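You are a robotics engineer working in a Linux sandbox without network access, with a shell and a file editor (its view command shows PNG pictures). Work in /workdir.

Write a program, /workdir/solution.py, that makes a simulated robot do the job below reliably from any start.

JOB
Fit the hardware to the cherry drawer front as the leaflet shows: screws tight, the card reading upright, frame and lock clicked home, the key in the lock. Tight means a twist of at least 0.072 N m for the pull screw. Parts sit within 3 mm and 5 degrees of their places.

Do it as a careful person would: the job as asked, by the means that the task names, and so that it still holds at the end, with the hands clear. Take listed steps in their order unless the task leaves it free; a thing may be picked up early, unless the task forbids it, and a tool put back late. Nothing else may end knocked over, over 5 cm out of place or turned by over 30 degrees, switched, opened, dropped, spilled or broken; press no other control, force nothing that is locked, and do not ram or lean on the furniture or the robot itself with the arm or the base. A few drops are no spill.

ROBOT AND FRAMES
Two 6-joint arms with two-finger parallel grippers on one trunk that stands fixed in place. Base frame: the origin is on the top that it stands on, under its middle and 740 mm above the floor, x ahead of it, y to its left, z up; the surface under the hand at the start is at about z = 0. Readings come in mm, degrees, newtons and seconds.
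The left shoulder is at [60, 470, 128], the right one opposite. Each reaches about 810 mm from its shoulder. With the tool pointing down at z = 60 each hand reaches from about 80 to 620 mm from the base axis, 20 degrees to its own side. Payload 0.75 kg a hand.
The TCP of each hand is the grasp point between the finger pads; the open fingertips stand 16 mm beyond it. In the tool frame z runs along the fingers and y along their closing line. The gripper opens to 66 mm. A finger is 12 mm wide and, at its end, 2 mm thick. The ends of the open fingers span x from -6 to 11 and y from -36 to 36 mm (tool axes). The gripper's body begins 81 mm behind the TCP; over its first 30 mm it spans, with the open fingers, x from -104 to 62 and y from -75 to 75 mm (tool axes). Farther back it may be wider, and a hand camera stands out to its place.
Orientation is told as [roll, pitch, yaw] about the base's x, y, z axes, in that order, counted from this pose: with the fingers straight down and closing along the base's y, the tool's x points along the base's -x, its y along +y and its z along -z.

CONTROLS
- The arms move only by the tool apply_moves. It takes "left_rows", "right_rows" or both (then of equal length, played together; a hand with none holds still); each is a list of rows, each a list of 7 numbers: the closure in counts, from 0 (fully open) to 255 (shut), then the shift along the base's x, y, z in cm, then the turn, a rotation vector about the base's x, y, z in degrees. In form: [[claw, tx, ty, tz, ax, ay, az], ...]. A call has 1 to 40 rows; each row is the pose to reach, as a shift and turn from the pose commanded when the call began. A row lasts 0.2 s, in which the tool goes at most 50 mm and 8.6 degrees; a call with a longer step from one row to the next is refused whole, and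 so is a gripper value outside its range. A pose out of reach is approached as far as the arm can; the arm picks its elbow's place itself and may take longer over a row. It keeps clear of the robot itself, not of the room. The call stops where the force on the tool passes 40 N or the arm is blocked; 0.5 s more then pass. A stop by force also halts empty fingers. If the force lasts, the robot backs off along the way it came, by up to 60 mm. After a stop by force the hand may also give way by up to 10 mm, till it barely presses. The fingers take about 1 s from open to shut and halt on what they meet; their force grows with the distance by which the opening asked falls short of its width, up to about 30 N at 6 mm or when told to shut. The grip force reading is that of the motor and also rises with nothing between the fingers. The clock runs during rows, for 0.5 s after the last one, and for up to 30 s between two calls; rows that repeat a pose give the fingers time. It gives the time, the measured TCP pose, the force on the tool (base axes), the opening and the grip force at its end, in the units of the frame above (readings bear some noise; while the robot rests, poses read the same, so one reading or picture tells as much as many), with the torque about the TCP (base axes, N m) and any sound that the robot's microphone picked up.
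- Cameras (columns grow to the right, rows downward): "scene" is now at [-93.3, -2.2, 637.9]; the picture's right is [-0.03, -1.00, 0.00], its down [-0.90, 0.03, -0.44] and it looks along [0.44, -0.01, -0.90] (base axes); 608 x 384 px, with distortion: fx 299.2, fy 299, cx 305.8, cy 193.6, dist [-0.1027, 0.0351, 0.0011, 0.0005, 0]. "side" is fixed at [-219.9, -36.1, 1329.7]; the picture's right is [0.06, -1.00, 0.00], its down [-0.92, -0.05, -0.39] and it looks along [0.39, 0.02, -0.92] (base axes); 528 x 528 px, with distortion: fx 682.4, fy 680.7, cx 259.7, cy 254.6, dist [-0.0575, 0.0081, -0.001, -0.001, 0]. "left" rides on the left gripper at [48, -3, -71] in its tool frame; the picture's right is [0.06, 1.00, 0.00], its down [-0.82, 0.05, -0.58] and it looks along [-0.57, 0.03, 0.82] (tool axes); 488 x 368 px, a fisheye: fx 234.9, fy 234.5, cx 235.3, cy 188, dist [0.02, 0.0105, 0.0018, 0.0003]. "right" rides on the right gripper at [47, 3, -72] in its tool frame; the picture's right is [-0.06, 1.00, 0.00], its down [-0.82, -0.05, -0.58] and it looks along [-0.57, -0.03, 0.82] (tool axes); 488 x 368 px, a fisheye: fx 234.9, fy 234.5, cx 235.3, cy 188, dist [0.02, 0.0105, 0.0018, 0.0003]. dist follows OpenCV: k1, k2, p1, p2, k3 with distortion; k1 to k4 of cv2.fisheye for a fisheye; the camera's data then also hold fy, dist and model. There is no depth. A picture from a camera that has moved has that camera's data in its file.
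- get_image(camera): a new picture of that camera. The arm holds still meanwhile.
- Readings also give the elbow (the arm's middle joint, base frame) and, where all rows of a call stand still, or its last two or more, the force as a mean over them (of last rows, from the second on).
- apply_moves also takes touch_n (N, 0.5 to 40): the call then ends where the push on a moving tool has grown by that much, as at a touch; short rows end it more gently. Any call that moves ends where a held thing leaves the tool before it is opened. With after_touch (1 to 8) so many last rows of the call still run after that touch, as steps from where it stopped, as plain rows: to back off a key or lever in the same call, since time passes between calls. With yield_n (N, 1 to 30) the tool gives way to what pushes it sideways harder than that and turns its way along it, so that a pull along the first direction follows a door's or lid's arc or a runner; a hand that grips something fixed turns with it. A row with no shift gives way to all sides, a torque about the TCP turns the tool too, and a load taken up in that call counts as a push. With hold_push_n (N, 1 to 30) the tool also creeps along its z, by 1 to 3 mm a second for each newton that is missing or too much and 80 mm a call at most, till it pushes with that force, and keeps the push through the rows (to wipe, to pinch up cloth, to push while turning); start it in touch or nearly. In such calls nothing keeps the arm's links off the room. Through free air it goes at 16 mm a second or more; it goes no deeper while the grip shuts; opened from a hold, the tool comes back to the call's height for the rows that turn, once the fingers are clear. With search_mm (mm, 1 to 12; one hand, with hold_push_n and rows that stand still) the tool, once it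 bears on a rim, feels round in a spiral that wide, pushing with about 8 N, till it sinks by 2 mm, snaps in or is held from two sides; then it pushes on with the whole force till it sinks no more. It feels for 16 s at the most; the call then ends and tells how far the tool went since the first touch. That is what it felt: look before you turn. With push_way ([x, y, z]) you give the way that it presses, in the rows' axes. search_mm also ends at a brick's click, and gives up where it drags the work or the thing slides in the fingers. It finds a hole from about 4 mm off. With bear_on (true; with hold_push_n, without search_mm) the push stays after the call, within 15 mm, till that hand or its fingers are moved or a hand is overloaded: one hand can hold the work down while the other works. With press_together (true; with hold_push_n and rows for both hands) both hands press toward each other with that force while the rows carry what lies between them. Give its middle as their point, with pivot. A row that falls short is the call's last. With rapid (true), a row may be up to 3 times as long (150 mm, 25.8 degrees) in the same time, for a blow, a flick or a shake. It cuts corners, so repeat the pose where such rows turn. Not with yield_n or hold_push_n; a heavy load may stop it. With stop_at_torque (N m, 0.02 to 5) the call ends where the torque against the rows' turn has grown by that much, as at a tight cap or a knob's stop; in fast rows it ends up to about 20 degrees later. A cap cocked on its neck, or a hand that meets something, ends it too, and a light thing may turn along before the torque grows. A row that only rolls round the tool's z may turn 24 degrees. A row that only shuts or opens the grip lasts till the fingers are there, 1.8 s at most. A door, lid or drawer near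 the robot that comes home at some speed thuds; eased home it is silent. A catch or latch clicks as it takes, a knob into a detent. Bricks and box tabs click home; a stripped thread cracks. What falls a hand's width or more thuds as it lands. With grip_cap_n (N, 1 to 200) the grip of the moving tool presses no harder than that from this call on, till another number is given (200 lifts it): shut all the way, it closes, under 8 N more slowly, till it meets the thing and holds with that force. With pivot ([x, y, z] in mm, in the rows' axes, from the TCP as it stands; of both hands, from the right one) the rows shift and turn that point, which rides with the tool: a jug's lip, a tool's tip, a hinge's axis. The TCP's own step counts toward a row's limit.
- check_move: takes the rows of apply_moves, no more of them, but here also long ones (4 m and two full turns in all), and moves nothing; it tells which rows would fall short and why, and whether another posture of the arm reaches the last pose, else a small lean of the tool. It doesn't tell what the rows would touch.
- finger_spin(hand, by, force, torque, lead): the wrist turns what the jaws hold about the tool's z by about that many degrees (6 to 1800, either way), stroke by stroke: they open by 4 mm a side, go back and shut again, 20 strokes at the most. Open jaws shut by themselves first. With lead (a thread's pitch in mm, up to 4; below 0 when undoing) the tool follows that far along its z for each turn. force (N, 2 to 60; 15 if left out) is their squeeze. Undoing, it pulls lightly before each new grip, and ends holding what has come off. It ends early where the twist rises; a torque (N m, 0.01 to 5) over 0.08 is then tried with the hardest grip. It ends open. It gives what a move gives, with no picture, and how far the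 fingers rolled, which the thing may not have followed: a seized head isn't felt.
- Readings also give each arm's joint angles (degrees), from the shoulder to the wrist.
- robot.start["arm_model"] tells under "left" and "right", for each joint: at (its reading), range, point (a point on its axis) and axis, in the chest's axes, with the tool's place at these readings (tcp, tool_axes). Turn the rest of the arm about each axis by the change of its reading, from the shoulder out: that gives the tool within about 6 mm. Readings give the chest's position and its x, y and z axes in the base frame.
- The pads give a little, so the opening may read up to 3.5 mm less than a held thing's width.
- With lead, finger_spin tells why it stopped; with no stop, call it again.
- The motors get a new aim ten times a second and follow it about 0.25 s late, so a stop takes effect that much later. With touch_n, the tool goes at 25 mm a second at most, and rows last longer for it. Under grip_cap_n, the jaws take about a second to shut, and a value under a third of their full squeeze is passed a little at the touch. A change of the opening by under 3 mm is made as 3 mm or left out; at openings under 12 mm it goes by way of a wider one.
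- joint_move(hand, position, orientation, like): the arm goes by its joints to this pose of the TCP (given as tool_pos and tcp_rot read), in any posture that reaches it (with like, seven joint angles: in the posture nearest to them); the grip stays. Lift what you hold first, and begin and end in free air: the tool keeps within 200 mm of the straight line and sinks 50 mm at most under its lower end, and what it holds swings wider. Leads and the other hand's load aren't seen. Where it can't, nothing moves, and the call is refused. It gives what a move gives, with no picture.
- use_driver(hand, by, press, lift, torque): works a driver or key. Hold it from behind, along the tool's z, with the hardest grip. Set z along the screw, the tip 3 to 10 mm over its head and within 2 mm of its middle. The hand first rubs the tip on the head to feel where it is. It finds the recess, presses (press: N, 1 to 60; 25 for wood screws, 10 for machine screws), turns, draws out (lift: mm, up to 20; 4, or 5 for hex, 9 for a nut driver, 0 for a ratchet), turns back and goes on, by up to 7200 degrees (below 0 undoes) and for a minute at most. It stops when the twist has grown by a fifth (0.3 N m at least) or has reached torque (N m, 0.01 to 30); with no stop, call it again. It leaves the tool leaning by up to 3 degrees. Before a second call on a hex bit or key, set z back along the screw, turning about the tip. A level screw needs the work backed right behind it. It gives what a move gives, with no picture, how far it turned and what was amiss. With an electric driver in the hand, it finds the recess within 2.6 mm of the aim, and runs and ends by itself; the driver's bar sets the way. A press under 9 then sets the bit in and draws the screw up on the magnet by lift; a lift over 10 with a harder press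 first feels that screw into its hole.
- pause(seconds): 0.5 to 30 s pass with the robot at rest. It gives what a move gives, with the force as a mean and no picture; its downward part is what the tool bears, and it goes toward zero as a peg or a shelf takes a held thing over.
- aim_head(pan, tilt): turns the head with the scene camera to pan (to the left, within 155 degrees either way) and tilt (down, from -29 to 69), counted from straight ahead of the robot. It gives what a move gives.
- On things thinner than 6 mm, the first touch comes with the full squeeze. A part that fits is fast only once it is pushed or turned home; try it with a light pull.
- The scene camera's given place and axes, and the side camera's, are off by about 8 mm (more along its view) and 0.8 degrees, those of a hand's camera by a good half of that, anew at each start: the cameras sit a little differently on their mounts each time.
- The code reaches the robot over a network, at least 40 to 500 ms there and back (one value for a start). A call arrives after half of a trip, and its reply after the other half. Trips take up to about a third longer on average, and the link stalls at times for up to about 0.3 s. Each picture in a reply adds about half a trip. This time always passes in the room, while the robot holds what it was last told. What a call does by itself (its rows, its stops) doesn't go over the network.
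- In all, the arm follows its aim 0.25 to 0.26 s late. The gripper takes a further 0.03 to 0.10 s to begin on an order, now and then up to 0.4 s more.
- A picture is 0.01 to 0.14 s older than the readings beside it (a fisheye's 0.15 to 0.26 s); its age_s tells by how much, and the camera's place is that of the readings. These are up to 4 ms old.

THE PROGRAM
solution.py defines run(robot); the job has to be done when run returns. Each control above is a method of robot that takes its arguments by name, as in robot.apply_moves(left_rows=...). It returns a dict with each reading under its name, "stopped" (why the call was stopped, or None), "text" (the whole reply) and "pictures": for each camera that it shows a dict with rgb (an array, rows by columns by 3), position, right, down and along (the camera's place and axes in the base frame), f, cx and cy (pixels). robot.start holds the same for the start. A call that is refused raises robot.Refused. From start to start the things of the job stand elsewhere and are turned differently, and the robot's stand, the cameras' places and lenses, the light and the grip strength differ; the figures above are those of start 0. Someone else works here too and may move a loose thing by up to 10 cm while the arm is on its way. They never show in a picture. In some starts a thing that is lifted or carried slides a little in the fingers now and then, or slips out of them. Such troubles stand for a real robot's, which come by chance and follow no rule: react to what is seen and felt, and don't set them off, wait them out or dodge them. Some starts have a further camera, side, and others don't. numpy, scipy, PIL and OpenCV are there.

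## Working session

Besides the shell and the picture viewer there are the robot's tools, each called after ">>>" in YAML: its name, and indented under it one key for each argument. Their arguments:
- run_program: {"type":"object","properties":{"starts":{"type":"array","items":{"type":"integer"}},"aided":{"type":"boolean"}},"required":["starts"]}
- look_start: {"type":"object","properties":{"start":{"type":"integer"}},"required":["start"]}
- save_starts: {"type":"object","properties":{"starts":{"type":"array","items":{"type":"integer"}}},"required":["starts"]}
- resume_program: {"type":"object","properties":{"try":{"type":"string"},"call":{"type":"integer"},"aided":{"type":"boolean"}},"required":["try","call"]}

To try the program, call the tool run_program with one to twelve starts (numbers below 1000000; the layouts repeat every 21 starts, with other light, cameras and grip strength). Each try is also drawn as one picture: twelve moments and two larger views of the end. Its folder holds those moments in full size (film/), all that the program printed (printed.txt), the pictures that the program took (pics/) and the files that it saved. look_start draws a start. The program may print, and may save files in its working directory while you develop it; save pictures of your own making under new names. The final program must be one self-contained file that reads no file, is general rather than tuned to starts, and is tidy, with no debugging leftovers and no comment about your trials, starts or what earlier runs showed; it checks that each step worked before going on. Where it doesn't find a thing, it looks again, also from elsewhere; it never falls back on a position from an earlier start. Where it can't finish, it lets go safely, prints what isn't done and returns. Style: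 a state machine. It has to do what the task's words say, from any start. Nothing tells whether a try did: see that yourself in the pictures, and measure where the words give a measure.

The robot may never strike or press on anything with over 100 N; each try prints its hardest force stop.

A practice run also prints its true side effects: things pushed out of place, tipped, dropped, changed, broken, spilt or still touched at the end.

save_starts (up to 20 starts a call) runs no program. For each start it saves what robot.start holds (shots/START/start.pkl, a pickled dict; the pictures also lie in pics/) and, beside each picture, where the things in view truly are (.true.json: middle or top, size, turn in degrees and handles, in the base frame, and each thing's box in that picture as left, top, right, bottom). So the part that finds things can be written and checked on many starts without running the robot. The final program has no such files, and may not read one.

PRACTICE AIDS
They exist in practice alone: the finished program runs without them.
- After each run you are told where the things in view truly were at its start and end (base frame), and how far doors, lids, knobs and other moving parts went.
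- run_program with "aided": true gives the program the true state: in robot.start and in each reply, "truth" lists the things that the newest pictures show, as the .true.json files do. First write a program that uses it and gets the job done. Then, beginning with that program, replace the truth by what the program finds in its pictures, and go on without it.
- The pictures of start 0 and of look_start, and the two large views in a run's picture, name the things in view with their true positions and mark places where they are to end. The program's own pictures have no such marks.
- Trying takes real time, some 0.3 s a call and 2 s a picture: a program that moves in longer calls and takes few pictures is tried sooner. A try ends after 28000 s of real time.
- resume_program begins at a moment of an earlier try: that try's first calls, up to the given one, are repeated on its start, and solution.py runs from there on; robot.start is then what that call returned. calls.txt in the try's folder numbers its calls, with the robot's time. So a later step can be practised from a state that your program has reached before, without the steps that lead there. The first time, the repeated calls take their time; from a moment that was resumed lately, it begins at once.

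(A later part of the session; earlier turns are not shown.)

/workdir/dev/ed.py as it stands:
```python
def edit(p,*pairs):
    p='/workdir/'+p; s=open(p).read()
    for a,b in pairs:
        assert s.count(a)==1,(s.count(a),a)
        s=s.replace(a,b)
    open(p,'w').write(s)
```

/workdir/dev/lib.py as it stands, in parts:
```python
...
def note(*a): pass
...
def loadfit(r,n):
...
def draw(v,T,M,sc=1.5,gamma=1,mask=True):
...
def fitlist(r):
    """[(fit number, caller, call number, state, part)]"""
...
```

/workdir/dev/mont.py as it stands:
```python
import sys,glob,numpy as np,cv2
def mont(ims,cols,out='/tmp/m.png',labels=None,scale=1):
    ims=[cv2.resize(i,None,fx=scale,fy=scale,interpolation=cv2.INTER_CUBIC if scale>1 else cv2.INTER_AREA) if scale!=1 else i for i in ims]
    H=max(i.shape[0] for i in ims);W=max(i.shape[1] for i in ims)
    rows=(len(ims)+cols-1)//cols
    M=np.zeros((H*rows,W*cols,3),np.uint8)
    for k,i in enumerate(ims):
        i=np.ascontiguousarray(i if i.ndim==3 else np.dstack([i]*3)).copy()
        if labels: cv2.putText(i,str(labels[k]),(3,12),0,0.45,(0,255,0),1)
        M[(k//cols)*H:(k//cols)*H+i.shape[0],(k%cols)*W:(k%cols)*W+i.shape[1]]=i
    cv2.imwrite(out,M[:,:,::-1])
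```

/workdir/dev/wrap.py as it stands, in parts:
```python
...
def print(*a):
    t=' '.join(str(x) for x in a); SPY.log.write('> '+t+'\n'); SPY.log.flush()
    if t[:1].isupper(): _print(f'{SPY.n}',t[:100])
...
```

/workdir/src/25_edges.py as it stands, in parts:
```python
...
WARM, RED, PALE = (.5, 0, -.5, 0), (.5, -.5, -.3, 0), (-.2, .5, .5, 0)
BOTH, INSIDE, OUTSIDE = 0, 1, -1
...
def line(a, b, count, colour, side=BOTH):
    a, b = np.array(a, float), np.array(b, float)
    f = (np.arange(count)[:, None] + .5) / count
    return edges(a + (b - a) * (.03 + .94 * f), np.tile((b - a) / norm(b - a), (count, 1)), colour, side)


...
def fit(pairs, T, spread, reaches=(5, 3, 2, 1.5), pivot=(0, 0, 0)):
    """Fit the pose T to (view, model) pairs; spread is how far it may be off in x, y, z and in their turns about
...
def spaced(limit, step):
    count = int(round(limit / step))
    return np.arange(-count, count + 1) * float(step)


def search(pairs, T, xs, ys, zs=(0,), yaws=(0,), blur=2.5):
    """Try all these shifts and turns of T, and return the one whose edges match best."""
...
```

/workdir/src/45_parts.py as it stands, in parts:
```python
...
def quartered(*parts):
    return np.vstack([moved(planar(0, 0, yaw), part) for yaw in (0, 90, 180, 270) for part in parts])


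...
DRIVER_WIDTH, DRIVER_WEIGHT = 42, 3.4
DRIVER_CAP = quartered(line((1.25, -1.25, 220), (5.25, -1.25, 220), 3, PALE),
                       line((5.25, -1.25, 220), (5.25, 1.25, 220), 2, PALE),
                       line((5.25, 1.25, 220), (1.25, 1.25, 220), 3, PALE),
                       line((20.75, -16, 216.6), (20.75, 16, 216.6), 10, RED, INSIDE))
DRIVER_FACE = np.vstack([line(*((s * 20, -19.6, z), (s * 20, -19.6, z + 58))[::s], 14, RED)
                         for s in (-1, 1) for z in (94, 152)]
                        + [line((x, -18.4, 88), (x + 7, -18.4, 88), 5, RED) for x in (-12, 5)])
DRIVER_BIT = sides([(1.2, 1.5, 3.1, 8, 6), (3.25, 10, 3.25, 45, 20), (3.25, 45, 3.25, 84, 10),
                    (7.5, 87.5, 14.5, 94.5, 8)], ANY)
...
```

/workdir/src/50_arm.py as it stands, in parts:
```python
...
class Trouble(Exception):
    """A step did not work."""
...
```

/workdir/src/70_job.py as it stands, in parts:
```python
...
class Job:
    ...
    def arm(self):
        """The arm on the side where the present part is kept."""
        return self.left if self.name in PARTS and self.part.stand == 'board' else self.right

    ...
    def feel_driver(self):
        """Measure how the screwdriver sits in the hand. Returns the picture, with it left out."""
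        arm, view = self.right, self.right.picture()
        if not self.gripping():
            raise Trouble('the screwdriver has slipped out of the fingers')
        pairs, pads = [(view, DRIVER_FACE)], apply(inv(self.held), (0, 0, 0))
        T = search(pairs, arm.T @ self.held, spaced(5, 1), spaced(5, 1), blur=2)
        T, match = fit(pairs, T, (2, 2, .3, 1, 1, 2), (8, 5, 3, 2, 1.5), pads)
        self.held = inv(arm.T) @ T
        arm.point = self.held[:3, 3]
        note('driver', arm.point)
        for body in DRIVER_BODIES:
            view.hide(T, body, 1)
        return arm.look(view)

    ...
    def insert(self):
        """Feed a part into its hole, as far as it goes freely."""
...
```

```bash
cd /workdir && sed -n 282,318p src/70_job.py && cat src/50_arm.py
```

```text
                return 'take' if self.name in PARTS else 'fetch_driver'
        return 'finish'

    def pick_grasp(self, T):
        """The best of the part's grasps, if it stands at T, for the screwdrivers and the arm's joints."""
        arm, part = self.arm, self.part
        spins = range(0, 360, part.period if self.loose is not None or part.stand == 'screws' else 360)
        choices = [(planar(0, 0, spin), G, cost) for G, cost in part.grasps for spin in spins]

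        def cost(choice):
            H = T @ choice[0] @ choice[1]
            gap = min(self.clearance(H), self.clearance(shift(z=50) @ H))
            body = norm(apply(H, (0, 0, -80))[:2] - arm.shoulder)
            return (choice[2] + 3 * max(18 - gap, 0) - .05 * min(gap, 60) + max(abs(arm.spin(H)) - 130, 0)
                    + abs(arm.spin(H)) / 100 + max(180 - body, 0))

        inward = shift(*5 * (arm.shoulder - T[:2, 3]) / norm(arm.shoulder - T[:2, 3]))
        for spin, G, _ in sorted(choices, key=cost):
            H = T @ spin @ G
            if norm(H[:2, 3] - arm.shoulder) > 230 or arm.reaches(inward @ H):
                note('grasp gap', self.clearance(H), 'spin', arm.spin(H), G[:3, 3], rotvec(G[:3, :3] @ DOWN))
                return spin, G
        raise Trouble(f'the {self.name} is out of reach')

    def find_part(self, wide=False):
        """The part's pose, from a look at its stand or at where it has come to lie."""
        arm, part, view = self.arm, self.part, self.arm.look()
        if self.loose is None:
            T = self.locate(arm, part.stand, stand_edges(part.stand, self.done), wide, view) @ part.rest
            return T if self.name == 'key' else fit([(view, part.edges)], T, (2, 2, .2, .1, .1, 1))[0]
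        span = spaced(24, 2) if wide else spaced(8, 1)
        starts = self.loose, search([(view, part.edges)], self.loose, span, span, yaws=spaced(6, 3), blur=1.5)
        T, match = max((fit([(view, part.edges)], T, LYING) for T in starts), key=lambda found: found[1])
        if match < .55:
            raise Trouble(f'the {self.name} is not where it lay')
        self.loose = T
        return T


# ---------------------------------------------------------------- arms

JOINTS = [0, 1, 3, 4, 5, 6]                     # the readings' third joint is fixed
STIFFNESS = np.array([1.9, 2.6, 4.3, .6, 1.6, .3])      # N m for each degree by which a joint trails its aim
PLAY = np.array([.18, .95, .44, .17, .25, .14])          # degrees by which friction lets it trail
PLAY_OUT = np.array([0, .002, .0003, 0, 0, 0])          # how that grows for each mm of reach beyond 400
DROOP = np.array([0, -.003, 0, 0, 0, 0])                # degrees that the arm's own weight takes, for each mm
TRUST = np.array([.15, .4, .3, .3, .16, .3])             # weight of a torque reading against the aim as commanded
SHIFTS = box(*[spaced(.8, .1)] * 3)
WRIST = (0, 0, -200)                                    # the wrist's centre in tool axes


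class Trouble(Exception):
    """A step did not work."""


class Arm:
    """One arm: its kinematics, its newest readings and its moves."""

    def __init__(self, robot, side):
        model, chest = robot.start['arm_model'][side], np.array(robot.start['chest position'])
        self.robot, self.side, self.claw, self.sounds = robot, side, 0, ''
        self.zero = np.array(model['at'])[JOINTS]
        self.points = np.array(model['point'])[JOINTS] + chest
        self.axes = np.array(model['axis'])[JOINTS]
        self.axes /= norm(self.axes, axis=1)[:, None]
        u, _, vt = np.linalg.svd(np.array(model['tool_axes']).T)
        self.tool = pose(u @ vt, model['tcp'] + chest)
        self.shoulder = self.points[0, :2]
        self.point = np.zeros(3)    # the point that is steered, in tool axes
        self.load = 0.              # newtons that the hand carries
        self.lean = np.eye(3)       # the turn from the hand's orientation as read to that as seen
        self.places = {}            # newest pose of each thing on the table, as this arm finds it
        self.read(robot.start)
        self.eye = inv(self.T) @ View(robot.start['pictures'][side]).T      # the camera in tool axes

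    def read(self, reply):
        roll, pitch, yaw = reply[self.side + '_tcp_rot']
        R = rotation((0, 0, yaw)) @ rotation((0, pitch, 0)) @ rotation((roll, 0, 0)) @ DOWN
        self.T = pose(self.lean @ R, reply[self.side + '_tool_pos'])
        self.q = self.solve(self.as_read(self.T), np.array(reply[self.side + '_joint angles'])[JOINTS])
        self.width = reply[self.side + '_grip_width']
        self.reply = reply
        self.sounds += reply.get('heard') or ''
        force = reply.get(self.side + '_mean force', reply[self.side + '_contact_force'])
        self.aim = self.q + self.droop(self.T) - self.give(self.q, WRIST, force, reply[self.side + '_moment'])

    def as_read(self, T):
        return pose(self.lean.T @ T[:3, :3], T[:3, 3])

    def level(self, T):
        """Correct the hand's orientation by a level thing that it sees at T. Returns the correction."""
        fix = turned(rotation(np.degrees(np.cross(T[:3, 2], (0, 0, 1)))), self.T[:3, 3])
        self.lean, self.T = fix[:3, :3] @ self.lean, fix @ self.T
        return fix

    def forward(self, q):
        """The tool's pose at these joint angles, and its change for a degree of each."""
        T, axes, points = np.eye(4), [], []
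        for axis, point, angle in zip(self.axes, self.points, q - self.zero):
            axes.append(T[:3, :3] @ axis)
            points.append(apply(T, point))
            T = T @ turned(rotation(axis * angle), point)
        T = T @ self.tool
        return T, np.vstack([np.radians(np.cross(axes, T[:3, 3] - points)).T, np.transpose(axes)])

    def rates(self, q, point):
        """How a point of the tool shifts, and how the tool turns, for a degree of each joint."""
        T, J = self.forward(q)
        return J[:3] + np.radians(np.cross(J[3:].T, T[:3, :3] @ point)).T, J[3:]

    def give(self, q, point, force, moment=(0, 0, 0)):
        """By how many degrees the joints give under a force at a point of the tool."""
        shifts, turns = self.rates(q, point)
        return (np.degrees(shifts.T @ force) / 1000 + turns.T @ moment) / STIFFNESS

    def solve(self, goal, q):
        for _ in range(15):
            T, J = self.forward(q)
            error = np.r_[goal[:3, 3] - T[:3, 3], rotvec(goal[:3, :3] @ T[:3, :3].T)]
            if norm(error) < .01:
                break
            step = np.linalg.solve(J.T @ J + 1e-4 * np.eye(6), J.T @ error)
            q = q + step / max(1, abs(step).max() / 20)
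        return q

    def wrist(self, T):
        """The wrist's centre, counted from the shoulder."""
        return apply(self.as_read(T), WRIST) - self.points[1]

    def reach(self, T):
        return norm(self.wrist(T)[:2])

    def bearing(self, T):
        x, y, _ = self.wrist(T)
        return math.degrees(math.atan2(y, x))

    def spare(self, T):
        """How much farther out the hand could go at this height."""
        return math.sqrt(max(606 ** 2 - self.wrist(T)[2] ** 2, 0)) - self.reach(T)

    def spin(self, T):
        """The last joint's angle for a hand that points down at T."""
        return wrap(heading(T) - self.bearing(T))

    def stretch(self, A, B, step):
        """Poses from A to B, slow at both ends, turning the way that the last joint can."""
        turn = wrap(heading(B) - heading(A))
        turn += 360 * round((self.spin(B) - self.spin(A) - turn) / 360)
        level = pose(rotation((0, 0, -turn)) @ B[:3, :3], B[:3, 3])
        count = int(1.5 * max(norm(B[:3, 3] - A[:3, 3]) / step, abs(turn) / 7.5,
                              norm(rotvec(level[:3, :3] @ A[:3, :3].T)) / 5)) + 2
        poses = []
        for f in np.arange(1, count + 1) / count:
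            f = f * f * (3 - 2 * f)
            T = blend(A, level, f)
            poses.append(pose(rotation((0, 0, turn * f)) @ T[:3, :3], T[:3, 3]))
        return poses

    def droop(self, T):
        return DROOP * self.reach(T)

    def band(self, q, T):
        """The middle and half the width of the range in which aims, counted from q, leave the joints at rest."""
        sag = self.give(q, WRIST, (0, 0, -self.load - .5))
        return self.droop(T) - sag, PLAY + PLAY_OUT * (self.reach(T) - 400) + abs(sag) / 5

    def aims(self, poses):
        """What to command so that the tool follows these poses: each joint is led by its friction's
        share, and eased back at the end so that it stays put."""
        q, lead, aims = self.q, np.zeros(6), []
        for T in poses:
            ahead = self.solve(self.as_read(T), q)
            middle, half = self.band(ahead, T)
            q, lead = ahead, np.clip(lead + 8 * (ahead - q), -.8 * half, .8 * half)
            aims.append(self.forward(q + middle + lead)[0])
        return aims + [aims[-1], self.forward(q + middle)[0]]

    def go(self, *goals, step=36):
        poses = [self.T]
        for goal in goals:
            poses += self.stretch(poses[-1], goal, step)
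        self.send(self.aims(poses[1:]))

    def send(self, aims):
        stopped = play({self: aims})
        if stopped:
            raise Trouble(f'the {self.side} arm was stopped: ' + stopped.split(';')[0])

    def rise(self, height):
        """Lift the hand by this much, or as far as it gets."""
        if height > 0:
            play({self: self.aims(self.stretch(self.T, shift(z=height) @ self.T, 12))})

    def nudge(self, move, free=False):
        """Move the working point straight by a few mm. Rows that turn are followed coarsely, so these only
        shift: each is the shift that, by the joints' play, brings the point nearest to its way.
        In free air, the outcome also tells where the aims lie."""
        middle, half = self.band(self.q, self.T)
        rates, way = self.rates(self.q, self.point)[0], inv(self.forward(self.q)[1])[:, :3]
        start, aim, gone = self.q, self.aim - middle - self.q, np.zeros(6)

        def eased():
            return np.linalg.lstsq(way / half[:, None], (gone - aim) / half, rcond=None)[0]

        count = int(norm(move) / 3) + 1
        rows = [eased()]
        for f in np.r_[[.3 / norm(move)] if norm(move) > 1.5 else [], np.arange(1, count + 1) / count]:
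            row = rows[-1]
            for size in (10, 1):
                tries = row + SHIFTS * size
                strain = aim + tries @ way.T - gone
                turns = strain - np.clip(strain, -.9 * half, .9 * half)
                cost = (np.square((gone + turns) @ rates.T - f * np.asarray(move)).sum(1)
                        + 4 * np.square(turns[:, 1]) + .006 * np.square(strain / half).sum(1))
                row = tries[cost.argmin()]
            gone = gone + turns[cost.argmin()]
            rows.append(row)
        rows = rows[1:] + [rows[-1]] * 2 + [eased()] * 2
        expected = self.aim + way @ rows[-1]
        self.send([shift(*row) @ self.forward(self.aim)[0] for row in rows])
        if free:
            expected += .25 * (self.q - start - gone)
        self.aim = expected + TRUST * (self.aim - expected)

    def push(self, move, force, rows=4, hold=3):
        """Shift the hand by a few mm while the working point presses straight down with this force."""
        goal = shift(*move) @ self.T
        q = self.solve(self.as_read(goal), self.q)
        middle, half = self.band(q, goal)
        strain = self.give(q, self.point, (0, 0, -force))
        aim = q + middle + strain + np.clip(4 * (strain + q - self.q), -half, half) * (force > 0)
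        self.send([self.forward(self.aim + (aim - self.aim) * min(1, (i + 1) / rows))[0] for i in range(rows + hold)])

    def reaches(self, goal):
        """Whether the arm can come down to this pose without meeting the robot."""
        way = self.stretch(self.T, shift(z=120) @ goal, 100)[::-3][::-1] + [goal]
        rows = self.rows(self.forward(self.aim)[0], map(self.as_read, way))
        return 'last pose' not in self.robot.check_move(**{self.side + '_rows': rows})['text']

    def rows(self, start, poses):
        return [[self.claw, *((T[:3, 3] - start[:3, 3]) / 10).tolist(), *rotvec(T[:3, :3] @ start[:3, :3].T).tolist()]
                for T in poses]

    def miss(self, goal):
        """How far the working point has to go for the hand to stand at this pose."""
        return apply(goal, self.point) - apply(self.T, self.point)

    def correct(self, goal, within, height):
        """Nudge away those parts of the miss (outward, sideways, up) that are too large. True if there were any."""
        axes = rotation((0, 0, self.bearing(self.T)))
        error = self.miss(goal) @ axes
        error *= abs(error) > (within, within, height)
        if error.any():
            self.nudge(axes @ error, free=True)
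        return error.any()

    def settle(self, goal, within=.6, height=1., tries=5, lean=.9):
        """Correct the hand's pose till its readings are near the goal."""
        for _ in range(tries):
            if norm(self.miss(goal)) > 9 or norm(rotvec(goal[:3, :3] @ self.T[:3, :3].T)) > lean:
                self.go(goal, step=12)
            elif not self.correct(goal, within, height):
                break

    def aim_claw(self, width):
        """Set the opening for the moves to come."""
        self.claw = int(np.clip(round((66 - width) / .259), 0, 255))

    def grip(self, width, **options):
        self.aim_claw(width)
        play({self: [self.forward(self.aim)[0]] * 2}, **options)

    def picture(self):
        reply = self.robot.get_image(camera=self.side)
        self.sounds += reply.get('heard') or ''
        view = View(reply['pictures'][self.side])
        view.T = self.T @ self.eye
        return view

    def look(self, view=None):
        """A picture from the hand's camera, with the fingers left out."""
        view = view or self.picture()
        for body in finger_bodies(self.width):
            view.hide(self.T, body, 2)
        return view

    def calibrate(self):
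        """Find how the camera really sits on the hand, from the fingers at two openings."""
        pairs = []
        for width in (66, 42):
            self.grip(width)
            view = self.picture()
            view.T = self.eye
            pairs.append((view, finger_edges(self.width)))
        T = search(pairs, np.eye(4), spaced(20, 2), spaced(16, 2), spaced(24, 3), blur=3)
        T, match = fit(pairs, T, (10, 10, 10, .4, .4, .4), (8, 5, 3, 2, 1.5))
        if match < .6:
            raise Trouble(f'the {self.side} camera does not show the fingers clearly')
        self.eye = inv(T) @ self.eye

    def vantage(self, point, yaw, height):
        """A hand pose, this high over a point, from which the camera sees it clear of the fingers."""
        T = hand_down(*point[:2], point[2] + height, yaw) @ shift((height + 71) * .3 - 48)
        T[:2, 3] -= (T[:2, 3] - self.shoulder) / self.reach(T) * max(0, 30 - self.spare(T))
        return T


def play(aims, **options):
    """Send lists of poses, counted from each arm's present aim, as rows. Returns why it was stopped."""
    last = {arm: arm.forward(arm.aim)[0] for arm in aims}
    length = max(len(poses) for poses in aims.values())
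    for start in range(0, length, 40):
        rows = {}
        for arm, poses in aims.items():
            part = (poses + [poses[-1]] * length)[start:min(start + 40, length)]
            rows[arm.side + '_rows'], last[arm] = arm.rows(last[arm], part), part[-1]
        reply = arm.robot.apply_moves(**rows, **options)
        for arm in aims:
            arm.read(reply)
        if reply['stopped'] or 'out of reach' in reply['text']:
            return reply['stopped'] or 'out of reach'
    return None
```

```bash
cd /workdir && cat src/25_edges.py && cat dev/t7.py && cat dev/lib.py | head -60
```

```text
# An edge model is a table of points on outlines that run anticlockwise as seen from above:
# point (3), tangent (3), the side from which the edge is clean (INSIDE: the camera stands over its
# inner side), and the channels' weights for inside less outside (4, all 0 for any step).
ANY, DARK, BRIGHT = (0, 0, 0, 0), (-.33, -.33, -.33, 0), (.33, .33, .33, 0)
BRASS, NOT_BRASS, STEEL, BLUE = (0, 0, 0, 1), (0, 0, 0, -1), (-.5, 0, .5, 0), (0, 0, 1, 0)
WARM, RED, PALE = (.5, 0, -.5, 0), (.5, -.5, -.3, 0), (-.2, .5, .5, 0)
BOTH, INSIDE, OUTSIDE = 0, 1, -1


def edges(points, tangents, colour, side):
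    return np.c_[points, tangents, np.tile([side, *colour], (len(points), 1))]


def line(a, b, count, colour, side=BOTH):
    a, b = np.array(a, float), np.array(b, float)
    f = (np.arange(count)[:, None] + .5) / count
    return edges(a + (b - a) * (.03 + .94 * f), np.tile((b - a) / norm(b - a), (count, 1)), colour, side)


def rectangle(x, y, z, w, h, counts, colour, side=BOTH):
    corners = [(x + a * w / 2, y + b * h / 2, z) for a, b in ((-1, -1), (1, -1), (1, 1), (-1, 1))]
    return np.vstack([line(corners[i], corners[(i + 1) % 4], counts[i % 2], colour, side) for i in range(4)])


def circle(x, y, z, r, count, colour, side=BOTH, span=(0, 360)):
    a = np.radians(span[0] + (span[1] - span[0]) * (np.arange(count) + .5) / count)
    return edges(np.c_[x + r * np.cos(a), y + r * np.sin(a), np.full(count, z)],
                 np.c_[-np.sin(a), np.cos(a), np.zeros(count)], colour, side)


def moved(T, model):
    return np.c_[apply(T, model[:, :3]), model[:, 3:6] @ T[:3, :3].T, model[:, 6:]]


def box(xs, ys, zs):
    return np.array([(x, y, z) for x in xs for y in ys for z in zs], float)


def project(view, T, model):
    """The part of a model that is clean from this view, its pixels and their outward normals."""
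    toward = (inv(T) @ view.T)[:2, 3] - model[:, :2]
    inward = toward[:, 1] * model[:, 3] - toward[:, 0] * model[:, 4]
    model = model[inward * model[:, 6] >= 0]
    uv = view.pixels(T, model[:, :3])
    along = view.pixels(T, model[:, :3] + .1 * model[:, 3:6]) - uv
    along /= norm(along, axis=1)[:, None] + 1e-9
    return model, uv, np.c_[-along[:, 1], along[:, 0]]


def contrast(steps, model):
    """Strength of colour steps (..., point, 4) as each point's weights count it."""
    weights = model[:, 7:]
    return np.where(weights.any(1), (steps * weights).sum(-1), norm(steps[..., :3], axis=-1) / 1.7)


def find_edges(view, T, model, reach):
    """Look across each model edge for the picture's edge: points, pixels found, normals, found or not."""
    model, uv, normals = project(view, T, model)
    seen = view.sees(uv)
    model, uv, normals = model[seen], uv[seen], normals[seen]
    if not len(model):
        return model[:, :3], uv, normals, np.zeros(0, bool)
    offsets = np.arange(-reach - 1.5, reach + 1.51, .5)
    across = uv + normals * offsets[:, None, None]
    profile = sum(view.sample(across + k * normals[:, ::-1] * (1, -1)) for k in (-1, 0, 1)) / 3
    strength = contrast(profile[:-2] - profile[2:], model)
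    middle = strength[1:-1]
    peaks = np.where((middle >= strength[:-2]) & (middle > strength[2:]), middle, 0)
    peaks = peaks * np.exp(-.5 * (offsets[2:-2, None] / reach) ** 2)
    i, k = peaks.argmax(0), np.arange(len(model))
    a, b, c = strength[i, k], strength[i + 1, k], strength[i + 2, k]
    found = uv + normals * (offsets[i + 2] + .25 * (a - c) / np.minimum(a - 2 * b + c, -1e-6))[:, None]
    return model[:, :3], found, normals, (peaks.max(0) > 4) & view.sees(found)


def fit(pairs, T, spread, reaches=(5, 3, 2, 1.5), pivot=(0, 0, 0)):
    """Fit the pose T to (view, model) pairs; spread is how far it may be off in x, y, z and in their turns about
    a pivot. Returns the pose and the share of the model's visible points that lie on the picture's edges."""
    x, prior = np.zeros(6), np.diag(1 / np.square(np.array(spread, float)))

    def posed(x):
        return T @ shift(*x[:3]) @ turned(rotation(x[3:]), pivot)

    for reach in reaches:
        found = [(view, *find_edges(view, posed(x), model, reach)) for view, model in pairs]
        good = np.concatenate([f[4] for f in found])
        if good.sum() < 6:
            return T, 0.

        def misses(x):
            return np.concatenate([((v.pixels(posed(x), P) - uv) * n).sum(1) for v, P, uv, n, _ in found])[good]

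        for _ in range(4):
            miss = misses(x)
            J = np.stack([(misses(x + step) - miss) / .02 for step in np.eye(6) * .02], 1)
            weights = 1 / (1 + (miss / max(reach / 4, .4)) ** 2) / max(reach / 3, .6) ** 2
            x = x - np.linalg.solve(J.T * weights @ J + prior, J.T * weights @ miss + prior @ x)
    return posed(x), float((abs(misses(x)) < .9).sum() / len(good))


def spaced(limit, step):
    count = int(round(limit / step))
    return np.arange(-count, count + 1) * float(step)


def search(pairs, T, xs, ys, zs=(0,), yaws=(0,), blur=2.5):
    """Try all these shifts and turns of T, and return the one whose edges match best."""
    shifts, best = box(xs, ys, zs), (-np.inf, T)
    smooth = [cv2.GaussianBlur(view.image, (0, 0), blur) for view, _ in pairs]
    for yaw in yaws:
        start, score = T @ planar(0, 0, yaw), 0
        for (view, model), image in zip(pairs, smooth):
            model, _, normals = project(view, start, model)
            uv = view.pixels(start, model[:, :3] + shifts[:, None])
            inner, outer = (view.sample(uv + s * blur * normals, image, cv2.INTER_LINEAR) for s in (-1, 1))
            score = score + (np.tanh(contrast(inner - outer, model) / 25) * view.sees(uv)).sum(1)
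        if score.max() > best[0]:
            best = (score.max(), start @ shift(*shifts[score.argmax()]))
    return best[1]


LYING = (4, 4, 5, 6, 4, 4)      # how far off the pose of a dropped part may be


def hunt(view, model, T, yaws):
    """Look for a part that lies within 10 cm of T, on the mat or on something, level or tilted.
    Returns its pose and the share of its edges that were found."""
    best = (T, 0.)
    for offset in box(spaced(66, 66), spaced(66, 66), (0, 8, 17)):
        start = search([(view, model[::2])], shift(*offset) @ T, spaced(33, 3), spaced(33, 3), yaws=yaws, blur=2)
        for roll in (0, -16, 16):
            found, match = fit([(view, model)], start @ pose(rotation((roll, 0, 0))), LYING, (7, 5, 3, 2, 1.5))
            match *= view.sees(project(view, found, model)[1]).mean()
            best = max(best, (found, match), key=lambda pair: pair[1])
    return best
from lib import *
for r in ('55.17','55.10','55.14'):
  L=[(n,c) for n,w,c,st,pt in fitlist(r) if w=='feel_driver']; out=[]
  for n,c in L:
    pairs,T,sp,T2,m=loadfit(r,n); v=pairs[0][0]
    F=[fit([(v,DRIVER_FACE)],T2@shift(z=z),(2,2,3,1,1,2),(8,5,3,2,1.5),(0,0,164)) for z in(0,-6,-12)]
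    out.append(f'{c}: {m:.2f} '+'/'.join('%.1f,%.2f'%((inv(T2)@U)[2,3],k) for U,k in F))
  print(r,' | '.join(out))
import sys,pickle,time,glob,os; sys.path.insert(0,'/workdir/dev')
from mont import mont
exec(''.join(open(f).read() for f in sorted(glob.glob('/workdir/src/*.py'))))
np.set_printoptions(precision=2,suppress=True,linewidth=170)
def note(*a): pass
def nudged(T,x): return T@pose(rotation(x[3:6]),x[:3])
def rundir(r): r=(str(r)+'.*').split('.'); return sorted(glob.glob(f'/workdir/runs/{int(r[0]):03d}_start{r[1]}'))[0]
def loadfit(r,n):
    who,ps,T,spread,T2,m=pickle.load(open(f'{rundir(r)}/fit{n:03d}.pkl','rb')); pairs=[]
    for d,M in ps:
        v=View.__new__(View); v.__dict__.update(d)
        if isinstance(v.image,int): v.image=cv2.imread(f'{rundir(r)}/view{v.image}.png'); v.hidden=cv2.imdecode(v.hidden,0)
        v.image=with_yellowness(v.image.astype(np.float32))
        if M.shape[1]==10: M=np.c_[M[:,:6],M[:,9],M[:,6:9],0*M[:,0]]
        pairs.append((v,M.astype(float)))
    return pairs,T,spread,T2,m
def draw(v,T,M,sc=1.5,gamma=1,mask=True):
    im=(255*(v.image[...,:3]/255)**gamma).astype(np.uint8)
    im=cv2.resize(im,None,fx=sc,fy=sc,interpolation=cv2.INTER_CUBIC)
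    if mask:
        c,_=cv2.findContours(cv2.resize(v.hidden,None,fx=sc,fy=sc,interpolation=0),cv2.RETR_LIST,cv2.CHAIN_APPROX_NONE); cv2.drawContours(im,c,-1,(0,200,255),1)
    if M is not None:
        P,uv,n,ok=find_edges(v,T,M,1.5)
        if len(P):
            p=v.pixels(T,P); ok=ok&(abs(((p-uv)*n).sum(1))<.9)
            for q,o in zip((p+.5)*sc-.5,ok): cv2.circle(im,(int(round(q[0])),int(round(q[1]))),1,(0,255,0) if o else (255,0,255),-1)
    return im
def crop(im,c,w,h,sc):
    x,y=int(c[0]*sc),int(c[1]*sc); w=int(w*sc);h=int(h*sc)
    return np.pad(im,((h,h),(w,w),(0,0)))[y+h//2:y+h//2+h,x+w//2:x+w//2+w]
from scipy.optimize import least_squares
def dims(views,make,p0,sd=1.5,spread=(3,3,3,1,1,1),verbose=True,reaches=(4,3,2,1.5,1.5)):
    """views: [(view,T)], make(p,i)->edge model; joint fit of named dims and poses"""
    names=list(p0); p=np.array([p0[k] for k in names],float); n=len(p); x=np.r_[p,np.zeros(6*len(views))]
    D=lambda x:dict(zip(names,x[:n]))
    for reach in reaches:
        obs=[]
        for i,(v,T) in enumerate(views):
            M=make(D(x),i); Ti=nudged(T,x[n+6*i:n+6*i+6]); P,uv,nr,ok=find_edges(v,Ti,M,reach)
            idx=np.array([np.argmin(norm(M[:,:3]-q,axis=1)) for q in P[ok]],int); obs.append((idx,uv[ok],nr[ok]))
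        def res(x):
            r=[((v.pixels(nudged(T,x[n+6*i:n+6*i+6]),make(D(x),i)[idx,:3])-uv)*nr).sum(1) for i,((v,T),(idx,uv,nr)) in enumerate(zip(views,obs))]
            return np.r_[np.concatenate(r),.3*(x[:n]-p)/sd,.3*x[n:]/np.tile(spread,len(views))]
        s=least_squares(res,x,loss='cauchy',f_scale=.4); x=s.x
    e=np.sqrt(np.diag(inv(s.jac.T@s.jac)))*.3
    if verbose: print({k:'%.2f±%.2f'%(a,b) for k,a,b in zip(names,x,e)},'med',np.median(abs(s.fun)).round(2))
    return D(x),[nudged(T,x[n+6*i:n+6*i+6]) for i,(v,T) in enumerate(views)]

def replies(r,start='*'):
    f=open(glob.glob(f'/workdir/runs/{int(r):03d}_start{start}')[0]+'/replies.pkl','rb'); out=[]
    while True:
        try: out.append(pickle.load(f))
        except EOFError: return out

def fitlist(r):
    """[(fit number, caller, call number, state, part)]"""
    import re
    out=[]; n=0; st=pt=''
    for l in open(rundir(r)+'/log.txt'):
        m=re.match(r'(\d+) ',l)
```

```bash
cd /workdir/dev && cat > t8.py <<'E'
from lib import *
ims=[]
def face(z0):
    return np.vstack([line(*((s * 20, -19.6, z), (s * 20, -19.6, z + 55))[::s], 14, RED) for s in (-1, 1) for z in (z0+4, 155)]+[line((x, -18.4, z0), (x + 7, -18.4, z0), 5, RED) for x in (-12, 5)])
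for r in ('55.10','55.14','55.17'):
  L=[(n,c) for n,w,c,st,pt in fitlist(r) if w=='feel_driver']
  for n,c in (L[0],L[-1]):
    pairs,T,sp,T2,m=loadfit(r,n); v=pairs[0][0]
    im=draw(v,T2,np.vstack([face(88),face(98)]),1.0,.8,False); ims.append(im[60:368,100:400])
im=np.vstack([np.hstack(ims[0::2]),np.hstack(ims[1::2])]); cv2.imwrite('/tmp/m.png',cv2.resize(im[...,::-1],None,fx=1.5,fy=1.5))
E
python3 t8.py
```

```text
(no output)
```

View /tmp/m.png

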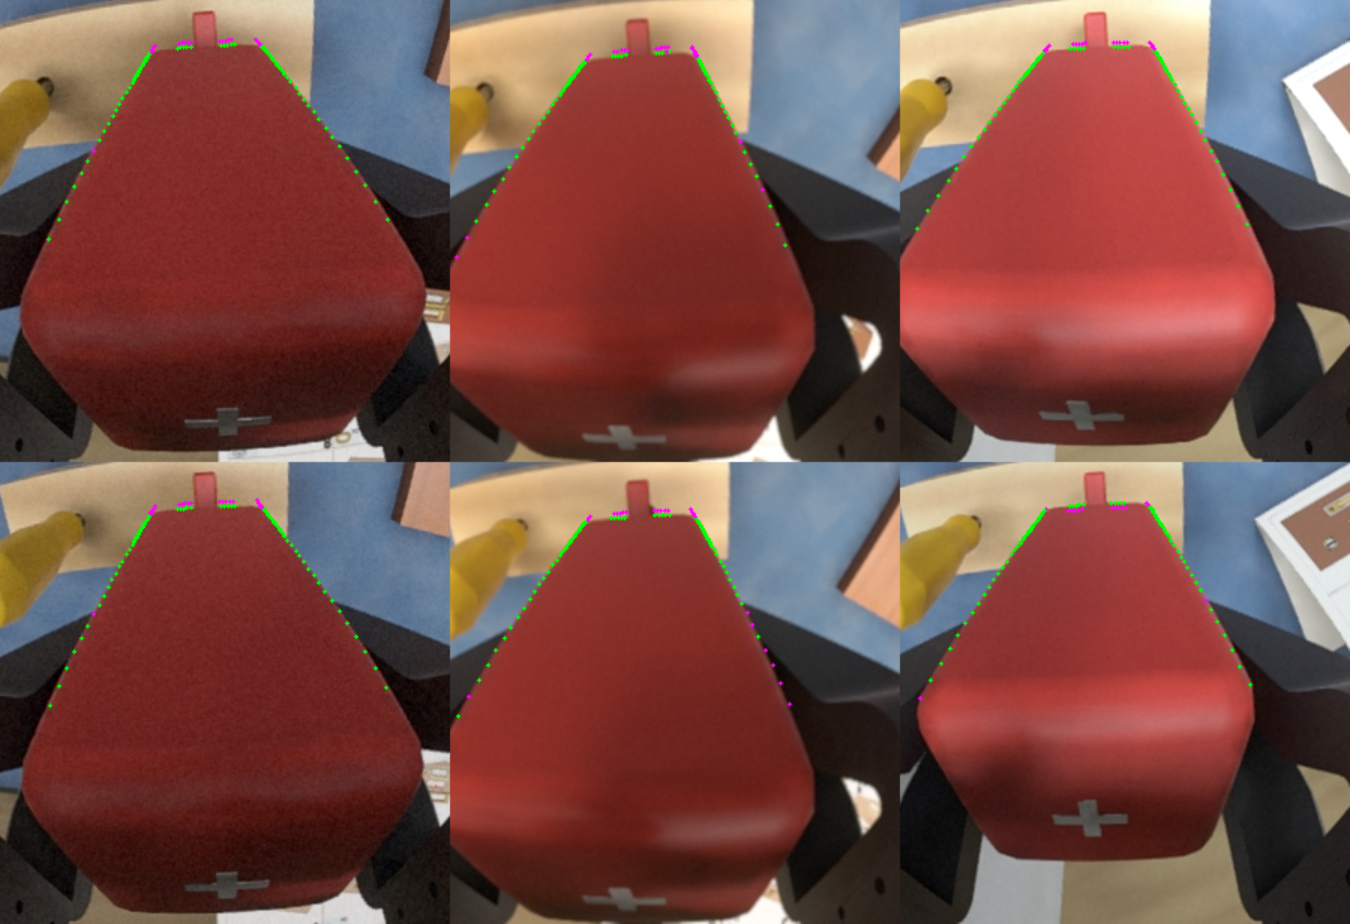

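```bash
cd /workdir/dev && cat > t8.py <<'E'
from lib import *
ims=[]
CROSS=quartered(line((1.25, -1.25, 220), (5.25, -1.25, 220), 3, PALE),line((5.25, -1.25, 220), (5.25, 1.25, 220), 2, PALE),line((5.25, 1.25, 220), (1.25, 1.25, 220), 3, PALE))
F=np.vstack([line(*((s * 20, -19.6, z), (s * 20, -19.6, z + 55))[::s], 14, RED) for s in (-1, 1) for z in (101, 156)]+[line((x, -18.4, 98), (x + 7, -18.4, 98), 5, RED) for x in (-12, 5)]+[CROSS])
for r in ('55.10','55.14','55.17','55.11','55.7','55.12','55.5'):
  L=[(n,c) for n,w,c,st,pt in fitlist(r) if w=='feel_driver']; out=[]
  for n,c in L:
    pairs,T,sp,T2,m=loadfit(r,n); v=pairs[0][0]; pairs=[(v,F)]
    T1=search(pairs,T2,[0],[0],spaced(8,.5)-6,blur=2)
    U,k=fit(pairs,T1,(2,2,2,1,1,2),(8,5,3,2,1.5),(0,0,164))
    d=inv(T2)@U
    out.append('%.2f>%.2f (%.1f %.1f %.1f)'%(m,k,*d[:3,3]))
    if (n,c)==L[-1] and len(ims)<6: ims.append(draw(v,U,F,1.0,.8,False)[60:368,100:400])
  print(r,' | '.join(out))
im=np.vstack([np.hstack(ims[0::2]),np.hstack(ims[1::2])]); cv2.imwrite('/tmp/m.png',cv2.resize(im[...,::-1],None,fx=1.2,fy=1.2))
E
python3 t8.py
```

```text
55.10 0.73>0.88 (-0.1 0.0 0.7) | 0.79>0.94 (-0.3 0.4 0.8) | 0.73>0.91 (-0.0 0.1 0.9) | 0.76>0.95 (-0.0 0.2 0.8) | 0.74>0.98 (0.1 0.1 0.8) | 0.74>0.94 (-0.1 0.4 0.9) | 0.74>0.90 (0.0 0.3 0.9) | 0.71>0.90 (-0.7 -0.7 0.9) | 0.74>0.89 (-0.7 -0.9 1.0) | 0.73>0.90 (-0.1 0.1 0.9)
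55.14 0.68>0.89 (0.1 0.2 1.2) | 0.71>0.86 (-0.0 0.4 1.1) | 0.73>0.86 (0.0 0.3 1.1) | 0.82>0.87 (-0.1 0.9 1.2) | 0.74>0.87 (0.1 0.4 1.1) | 0.80>0.91 (0.0 0.7 1.1) | 0.65>0.86 (-0.8 -0.2 1.0) | 0.65>0.88 (-0.8 -0.1 1.1) | 0.67>0.90 (-0.5 -0.0 1.1) | 0.68>0.88 (-1.2 -0.9 1.1)
55.17 0.73>0.92 (-0.2 -0.5 0.8) | 0.79>0.90 (-0.3 -0.3 0.8) | 0.76>0.89 (-0.2 -0.4 0.8) | 0.74>0.95 (-0.0 -0.8 0.7) | 0.73>0.95 (-0.2 -0.6 0.7) | 0.85>0.93 (-0.3 -0.6 -4.4) | 0.95>0.93 (-0.3 -0.2 -8.3) | 0.95>0.94 (-0.2 -0.3 -8.3) | 0.95>0.94 (-0.2 -0.2 -8.4) | 0.95>0.93 (-0.2 -0.2 -8.3)
55.11 0.94>0.88 (-0.5 -0.8 1.0) | 0.89>0.82 (-0.5 -1.5 0.9) | 0.88>0.84 (-0.6 -1.3 0.9) | 0.77>0.91 (-0.3 -0.8 1.0) | 0.74>0.90 (-0.4 -1.0 0.9) | 0.64>0.47 (-2.9 -2.9 -8.4) | 0.68>0.48 (-2.0 -1.5 -7.7) | 0.67>0.49 (-2.0 -1.6 -7.7) | 0.67>0.49 (-2.0 -1.6 -7.7) | 0.70>0.92 (-2.8 -3.8 1.1)
55.7 0.74>0.89 (0.0 0.3 1.0) | 0.73>0.94 (-0.2 0.4 1.0) | 0.73>0.96 (-0.1 0.5 1.0) | 0.74>0.92 (-0.1 0.2 1.1) | 0.73>0.93 (0.0 0.8 1.1)
55.12 0.80>0.92 (-0.3 -1.4 1.1) | 0.83>0.91 (-0.3 -1.0 1.0) | 0.80>0.92 (-0.3 -0.9 1.0) | 0.83>0.89 (-0.4 -1.1 1.0) | 0.80>0.90 (-0.3 -1.1 1.0)
55.5 0.76>0.80 (-0.3 -0.8 1.3) | 0.77>0.77 (0.3 -0.8 1.2) | 0.80>0.79 (0.2 -0.9 1.2) | 0.85>0.89 (0.1 -0.8 1.5) | 0.82>0.88 (-0.3 -0.8 1.4)
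```

View /tmp/m.png

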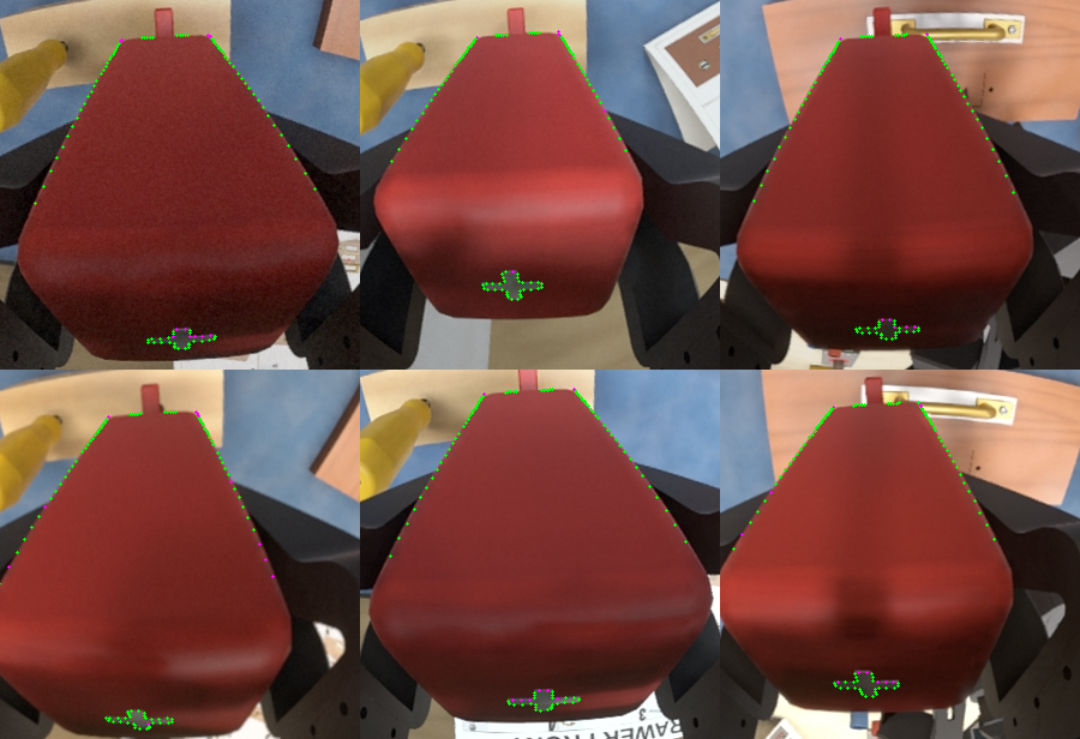

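```bash
cd /workdir && cat > /tmp/e.py <<'E'
import sys; sys.path.insert(0,'dev')
from ed import edit
edit('src/45_parts.py',
('''DRIVER_CAP = quartered(line((1.25, -1.25, 220), (5.25, -1.25, 220), 3, PALE),
                       line((5.25, -1.25, 220), (5.25, 1.25, 220), 2, PALE),
                       line((5.25, 1.25, 220), (1.25, 1.25, 220), 3, PALE),
                       line((20.75, -16, 216.6), (20.75, 16, 216.6), 10, RED, INSIDE))
DRIVER_FACE = np.vstack([line(*((s * 20, -19.6, z), (s * 20, -19.6, z + 58))[::s], 14, RED)
                         for s in (-1, 1) for z in (94, 152)]
                        + [line((x, -18.4, 88), (x + 7, -18.4, 88), 5, RED) for x in (-12, 5)])
''','''DRIVER_CROSS = quartered(line((1.25, -1.25, 220), (5.25, -1.25, 220), 3, PALE),
                         line((5.25, -1.25, 220), (5.25, 1.25, 220), 2, PALE),
                         line((5.25, 1.25, 220), (1.25, 1.25, 220), 3, PALE))
DRIVER_CAP = np.vstack([DRIVER_CROSS, quartered(line((20.75, -16, 216.6), (20.75, 16, 216.6), 10, RED, INSIDE))])
DRIVER_FACE = np.vstack([line(*((s * 20, -19.6, z), (s * 20, -19.6, z + 55))[::s], 14, RED)
                         for s in (-1, 1) for z in (101, 156)]
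                        + [line((x, -18.4, 98), (x + 7, -18.4, 98), 5, RED) for x in (-12, 5)])
'''))
edit('src/70_job.py',
('''        T, match = fit(pairs, T, (2, 2, .3, 1, 1, 2), (8, 5, 3, 2, 1.5), pads)
        self.held = inv(arm.T) @ T
        arm.point = self.held[:3, 3]
        note('driver', arm.point)
''','''        T, _ = fit(pairs, T, (2, 2, .3, 1, 1, 2), (8, 5, 3, 2, 1.5), pads)
        pairs.append((view, DRIVER_CROSS))
        T = search(pairs, T, spaced(1, .5), spaced(1, .5), spaced(9, .5) - 5, blur=2)
        T, match = fit(pairs, T, (2, 2, 2, 1, 1, 2), pivot=pads)
        if match < .55:
            raise Trouble('the right camera does not show the screwdriver clearly')
        self.held = inv(arm.T) @ T
        arm.point = self.held[:3, 3]
        note('driver', arm.point, match)
'''))
E
python3 /tmp/e.py && cd dev && cat > t8.py <<'E'
from lib import *
for r in ('55.10','55.14','55.17','55.11','55.7','55.12','55.5','55.6','55.16'):
  L=[(n,c) for n,w,c,st,pt in fitlist(r) if w=='feel_driver']; out=[]
  for n,c in L:
    pairs,T,sp,T2,m=loadfit(r,n); v=pairs[0][0]; pairs=[(v,DRIVER_FACE)]; pads=(0,0,164)
    T=search(pairs,T,spaced(5,1),spaced(5,1),blur=2)
    T, _ = fit(pairs, T, (2, 2, .3, 1, 1, 2), (8, 5, 3, 2, 1.5), pads)
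    pairs.append((v, DRIVER_CROSS))
    T = search(pairs, T, spaced(1, .5), spaced(1, .5), spaced(9, .5) - 5, blur=2)
    U, k = fit(pairs, T, (2, 2, 2, 1, 1, 2), pivot=pads)
    d=inv(T2)@U
    out.append('%.2f (%.1f %.1f %.1f)'%(k,*d[:3,3]))
  print(r,' | '.join(out))
E
python3 t8.py; cd ..; grep -n "driver \|bit \|=== " runs/055_start11/log.txt | sed -n '/fetch_driver/,/take/p' | cut -c1-150 | head -50
```

```text
55.10 0.89 (-0.1 0.0 0.7) | 0.94 (-0.3 0.4 0.8) | 0.94 (-0.0 0.1 0.9) | 0.95 (-0.0 0.2 0.8) | 0.98 (0.1 0.1 0.8) | 0.94 (-0.1 0.4 0.9) | 0.91 (0.0 0.3 0.9) | 0.90 (-0.7 -0.7 0.9) | 0.89 (-0.7 -0.9 1.0) | 0.90 (-0.1 0.1 0.9)
55.14 0.89 (0.0 0.2 1.2) | 0.87 (0.0 0.5 1.1) | 0.86 (0.0 0.4 1.1) | 0.88 (-0.0 0.9 1.2) | 0.86 (0.1 0.4 1.1) | 0.91 (0.1 0.6 1.1) | 0.88 (-0.8 -0.2 1.1) | 0.88 (-0.7 -0.2 1.1) | 0.90 (-0.4 -0.0 1.1) | 0.87 (-1.1 -0.9 1.1)
55.17 0.91 (-0.2 -0.6 0.8) | 0.89 (-0.4 -0.3 0.8) | 0.90 (-0.3 -0.4 0.8) | 0.91 (-0.0 -0.9 0.8) | 0.92 (-0.3 -0.6 0.8) | 0.93 (-0.4 -0.6 -4.4) | 0.93 (-0.2 -0.2 -8.3) | 0.95 (-0.1 -0.3 -8.4) | 0.95 (-0.2 -0.2 -8.4) | 0.93 (-0.2 -0.2 -8.4)
55.11 0.88 (-0.5 -0.9 1.0) | 0.86 (-0.5 -1.6 0.9) | 0.84 (-0.6 -1.3 0.9) | 0.91 (-0.3 -0.8 1.0) | 0.90 (-0.4 -1.0 0.9) | 0.91 (-3.4 -4.6 1.2) | 0.96 (-3.6 -4.8 1.3) | 0.93 (-3.6 -4.8 1.3) | 0.92 (-3.6 -4.8 1.3) | 0.92 (-2.8 -3.9 1.1)
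55.7 0.89 (0.1 0.2 1.0) | 0.94 (-0.1 0.4 1.0) | 0.97 (-0.1 0.5 1.0) | 0.93 (-0.1 0.2 1.1) | 0.93 (0.0 0.8 1.1)
55.12 0.90 (-0.3 -1.4 1.1) | 0.89 (-0.5 -1.0 1.0) | 0.90 (-0.4 -0.9 1.0) | 0.90 (-0.4 -1.1 1.0) | 0.87 (-0.4 -1.1 1.0)
55.5 0.80 (-0.3 -0.7 1.4) | 0.78 (0.4 -1.1 1.2) | 0.80 (0.2 -0.8 1.2) | 0.92 (0.1 -0.9 1.5) | 0.89 (-0.2 -0.8 1.5)
55.6 0.86 (-0.2 -0.9 0.9) | 0.89 (-0.1 -0.4 0.7) | 0.89 (-0.3 -0.2 0.7) | 0.89 (-0.1 0.3 1.0) | 0.87 (0.1 0.4 1.0)
55.16 0.94 (-0.1 0.8 1.1) | 0.90 (-0.2 1.0 1.0) | 0.87 (0.0 1.0 1.0) | 0.87 (-0.2 0.2 1.1) | 0.86 (0.1 1.1 1.2)
632:=== fetch_driver tightening after call 214 t=345.4
670:   fit263 fetch_driver match 1.00 d [-0.01  0.03 -0.23] [-0.01  0.   -0.41] at [ 487.27 -265.45    3.88] yaw -82.67 tilt [ 0.01 -0.  ]
703:   fit290 fetch_driver match 1.00 d [ 0.03  0.07 -0.06] [ 0.01 -0.01 -0.28] at [ 487.74 -265.74    4.32] yaw -82.31 tilt [-0.01  0.01]
708:   fit291 feel_driver match 0.94 d [2.03 0.96 0.11] [ 0.42 -0.58  0.46] at [ 489.81 -266.49    4.43] yaw -81.85 tilt [-0.5   0.52]
709:> driver [ -2.75  -1.27 163.46]
714:=== aim_bit tightening after call 231 t=387.6
717:   fit293 feel_driver match 0.89 d [ 0.09 -1.3   0.11] [-0.54 -0.01  0.27] at [206.92 -58.43  71.72] yaw 5.70 tilt [-0.29  0.55]
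718:> driver [ -1.46  -1.37 163.37]
723:   fit295 feel_driver match 0.88 d [ 0.21 -1.63  0.11] [-0.66 -0.06  0.05] at [212.4  -49.5   47.52] yaw 3.99 tilt [-0.07  0.54]
724:> driver [ -1.13  -1.49 163.37]
734:> bit [-60.59 -39.51  51.72] [0.71 0.01]
744:> bit [-60.4  -34.76  37.48] [-0.16 -0.04]
750:> bit [-60.26 -34.11  37.39] [-0.11 -0.25]
751:=== drive tightening after call 247 t=416.4
759:> bit [-59.63 -32.54  30.33] [-0.32 -0.58]
765:> bit [-59.78 -32.77  28.28] [-0.08 -0.59]
771:> bit [-59.35 -32.26  25.96] [-0.1  -0.74]
777:> bit [-59.42 -31.92  25.76] [ 0.04 -0.94]
781:=== aim_bit tightening after call 260 t=436.9
784:   fit311 feel_driver match 0.77 d [-0.96 -4.71  0.16] [-1.8   0.38 -0.14] at [331.25 -36.19  72.93] yaw 4.10 tilt [-0.02  1.09]
785:> driver [  1.97  -0.35 163.36]
790:   fit313 feel_driver match 0.74 d [-0.98 -4.66  0.14] [-1.78  0.4   1.1 ] at [329.44 -42.41  44.71] yaw 5.22 tilt [0.01 0.01]
791:> driver [  1.91  -0.33 163.39]
801:> bit [ 59.79 -36.63  48.84] [0.01 0.28]
811:> bit [ 59.39 -33.84  37.06] [0.14 0.13]
818:> bit [ 59.71 -33.83  37.3 ] [0.12 0.07]
819:=== drive tightening after call 277 t=463.3
827:> bit [ 59.67 -34.5   31.24] [0.22 0.16]
833:> bit [ 59.68 -34.12  28.47] [0.5  0.11]
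839:> bit [ 59.87 -33.75  27.41] [ 0.64 -0.09]
845:> bit [ 59.73 -34.1   26.21] [0.52 0.07]
851:> bit [ 60.49 -31.63  26.23] [ 0.54 -0.55]
855:=== return_driver tightening after call 292 t=486.3
859:   fit331 feel_driver match 0.64 d [ 1.46 -4.62  0.14] [-1.79 -0.51 -0.11] at [331.59 -39.96  75.84] yaw 3.08 tilt [-0.99 -0.27]
860:> driver [  1.86  -2.77 163.36]
863:   fit332 feel_driver match 0.68 d [ 1.66 -4.49  0.12] [-1.73 -0.6  -0.07] at [ 489.37 -266.93   99.23] yaw -81.65 tilt [-0.93  0.32]
864:> driver [  1.73  -2.97 163.38]
872:   fit334 feel_driver match 0.67 d [ 1.6  -4.51  0.12] [-1.73 -0.58 -0.07] at [ 484.08 -265.88   83.71] yaw -82.23 tilt [-0.34  0.8 ]
873:> driver [  1.75  -2.9  163.38]
880:   fit336 feel_driver match 0.67 d [ 1.58 -4.51  0.12] [-1.73 -0.58 -0.08] at [ 485.32 -266.04   76.82] yaw -82.24 tilt [-0.43  0.79]
881:> driver [  1.75  -2.89 163.38]
890:   fit338 feel_driver match 0.70 d [ 1.08 -4.15  0.15] [-1.67 -0.32  0.11] at [ 489.24 -266.69   60.91] yaw -82.46 tilt [-1.27  0.03]
891:> driver [  1.39  -2.39 163.35]
901:=== choose tightening after call 315 t=534.1
902:=== take card after call 315 t=534.1
```

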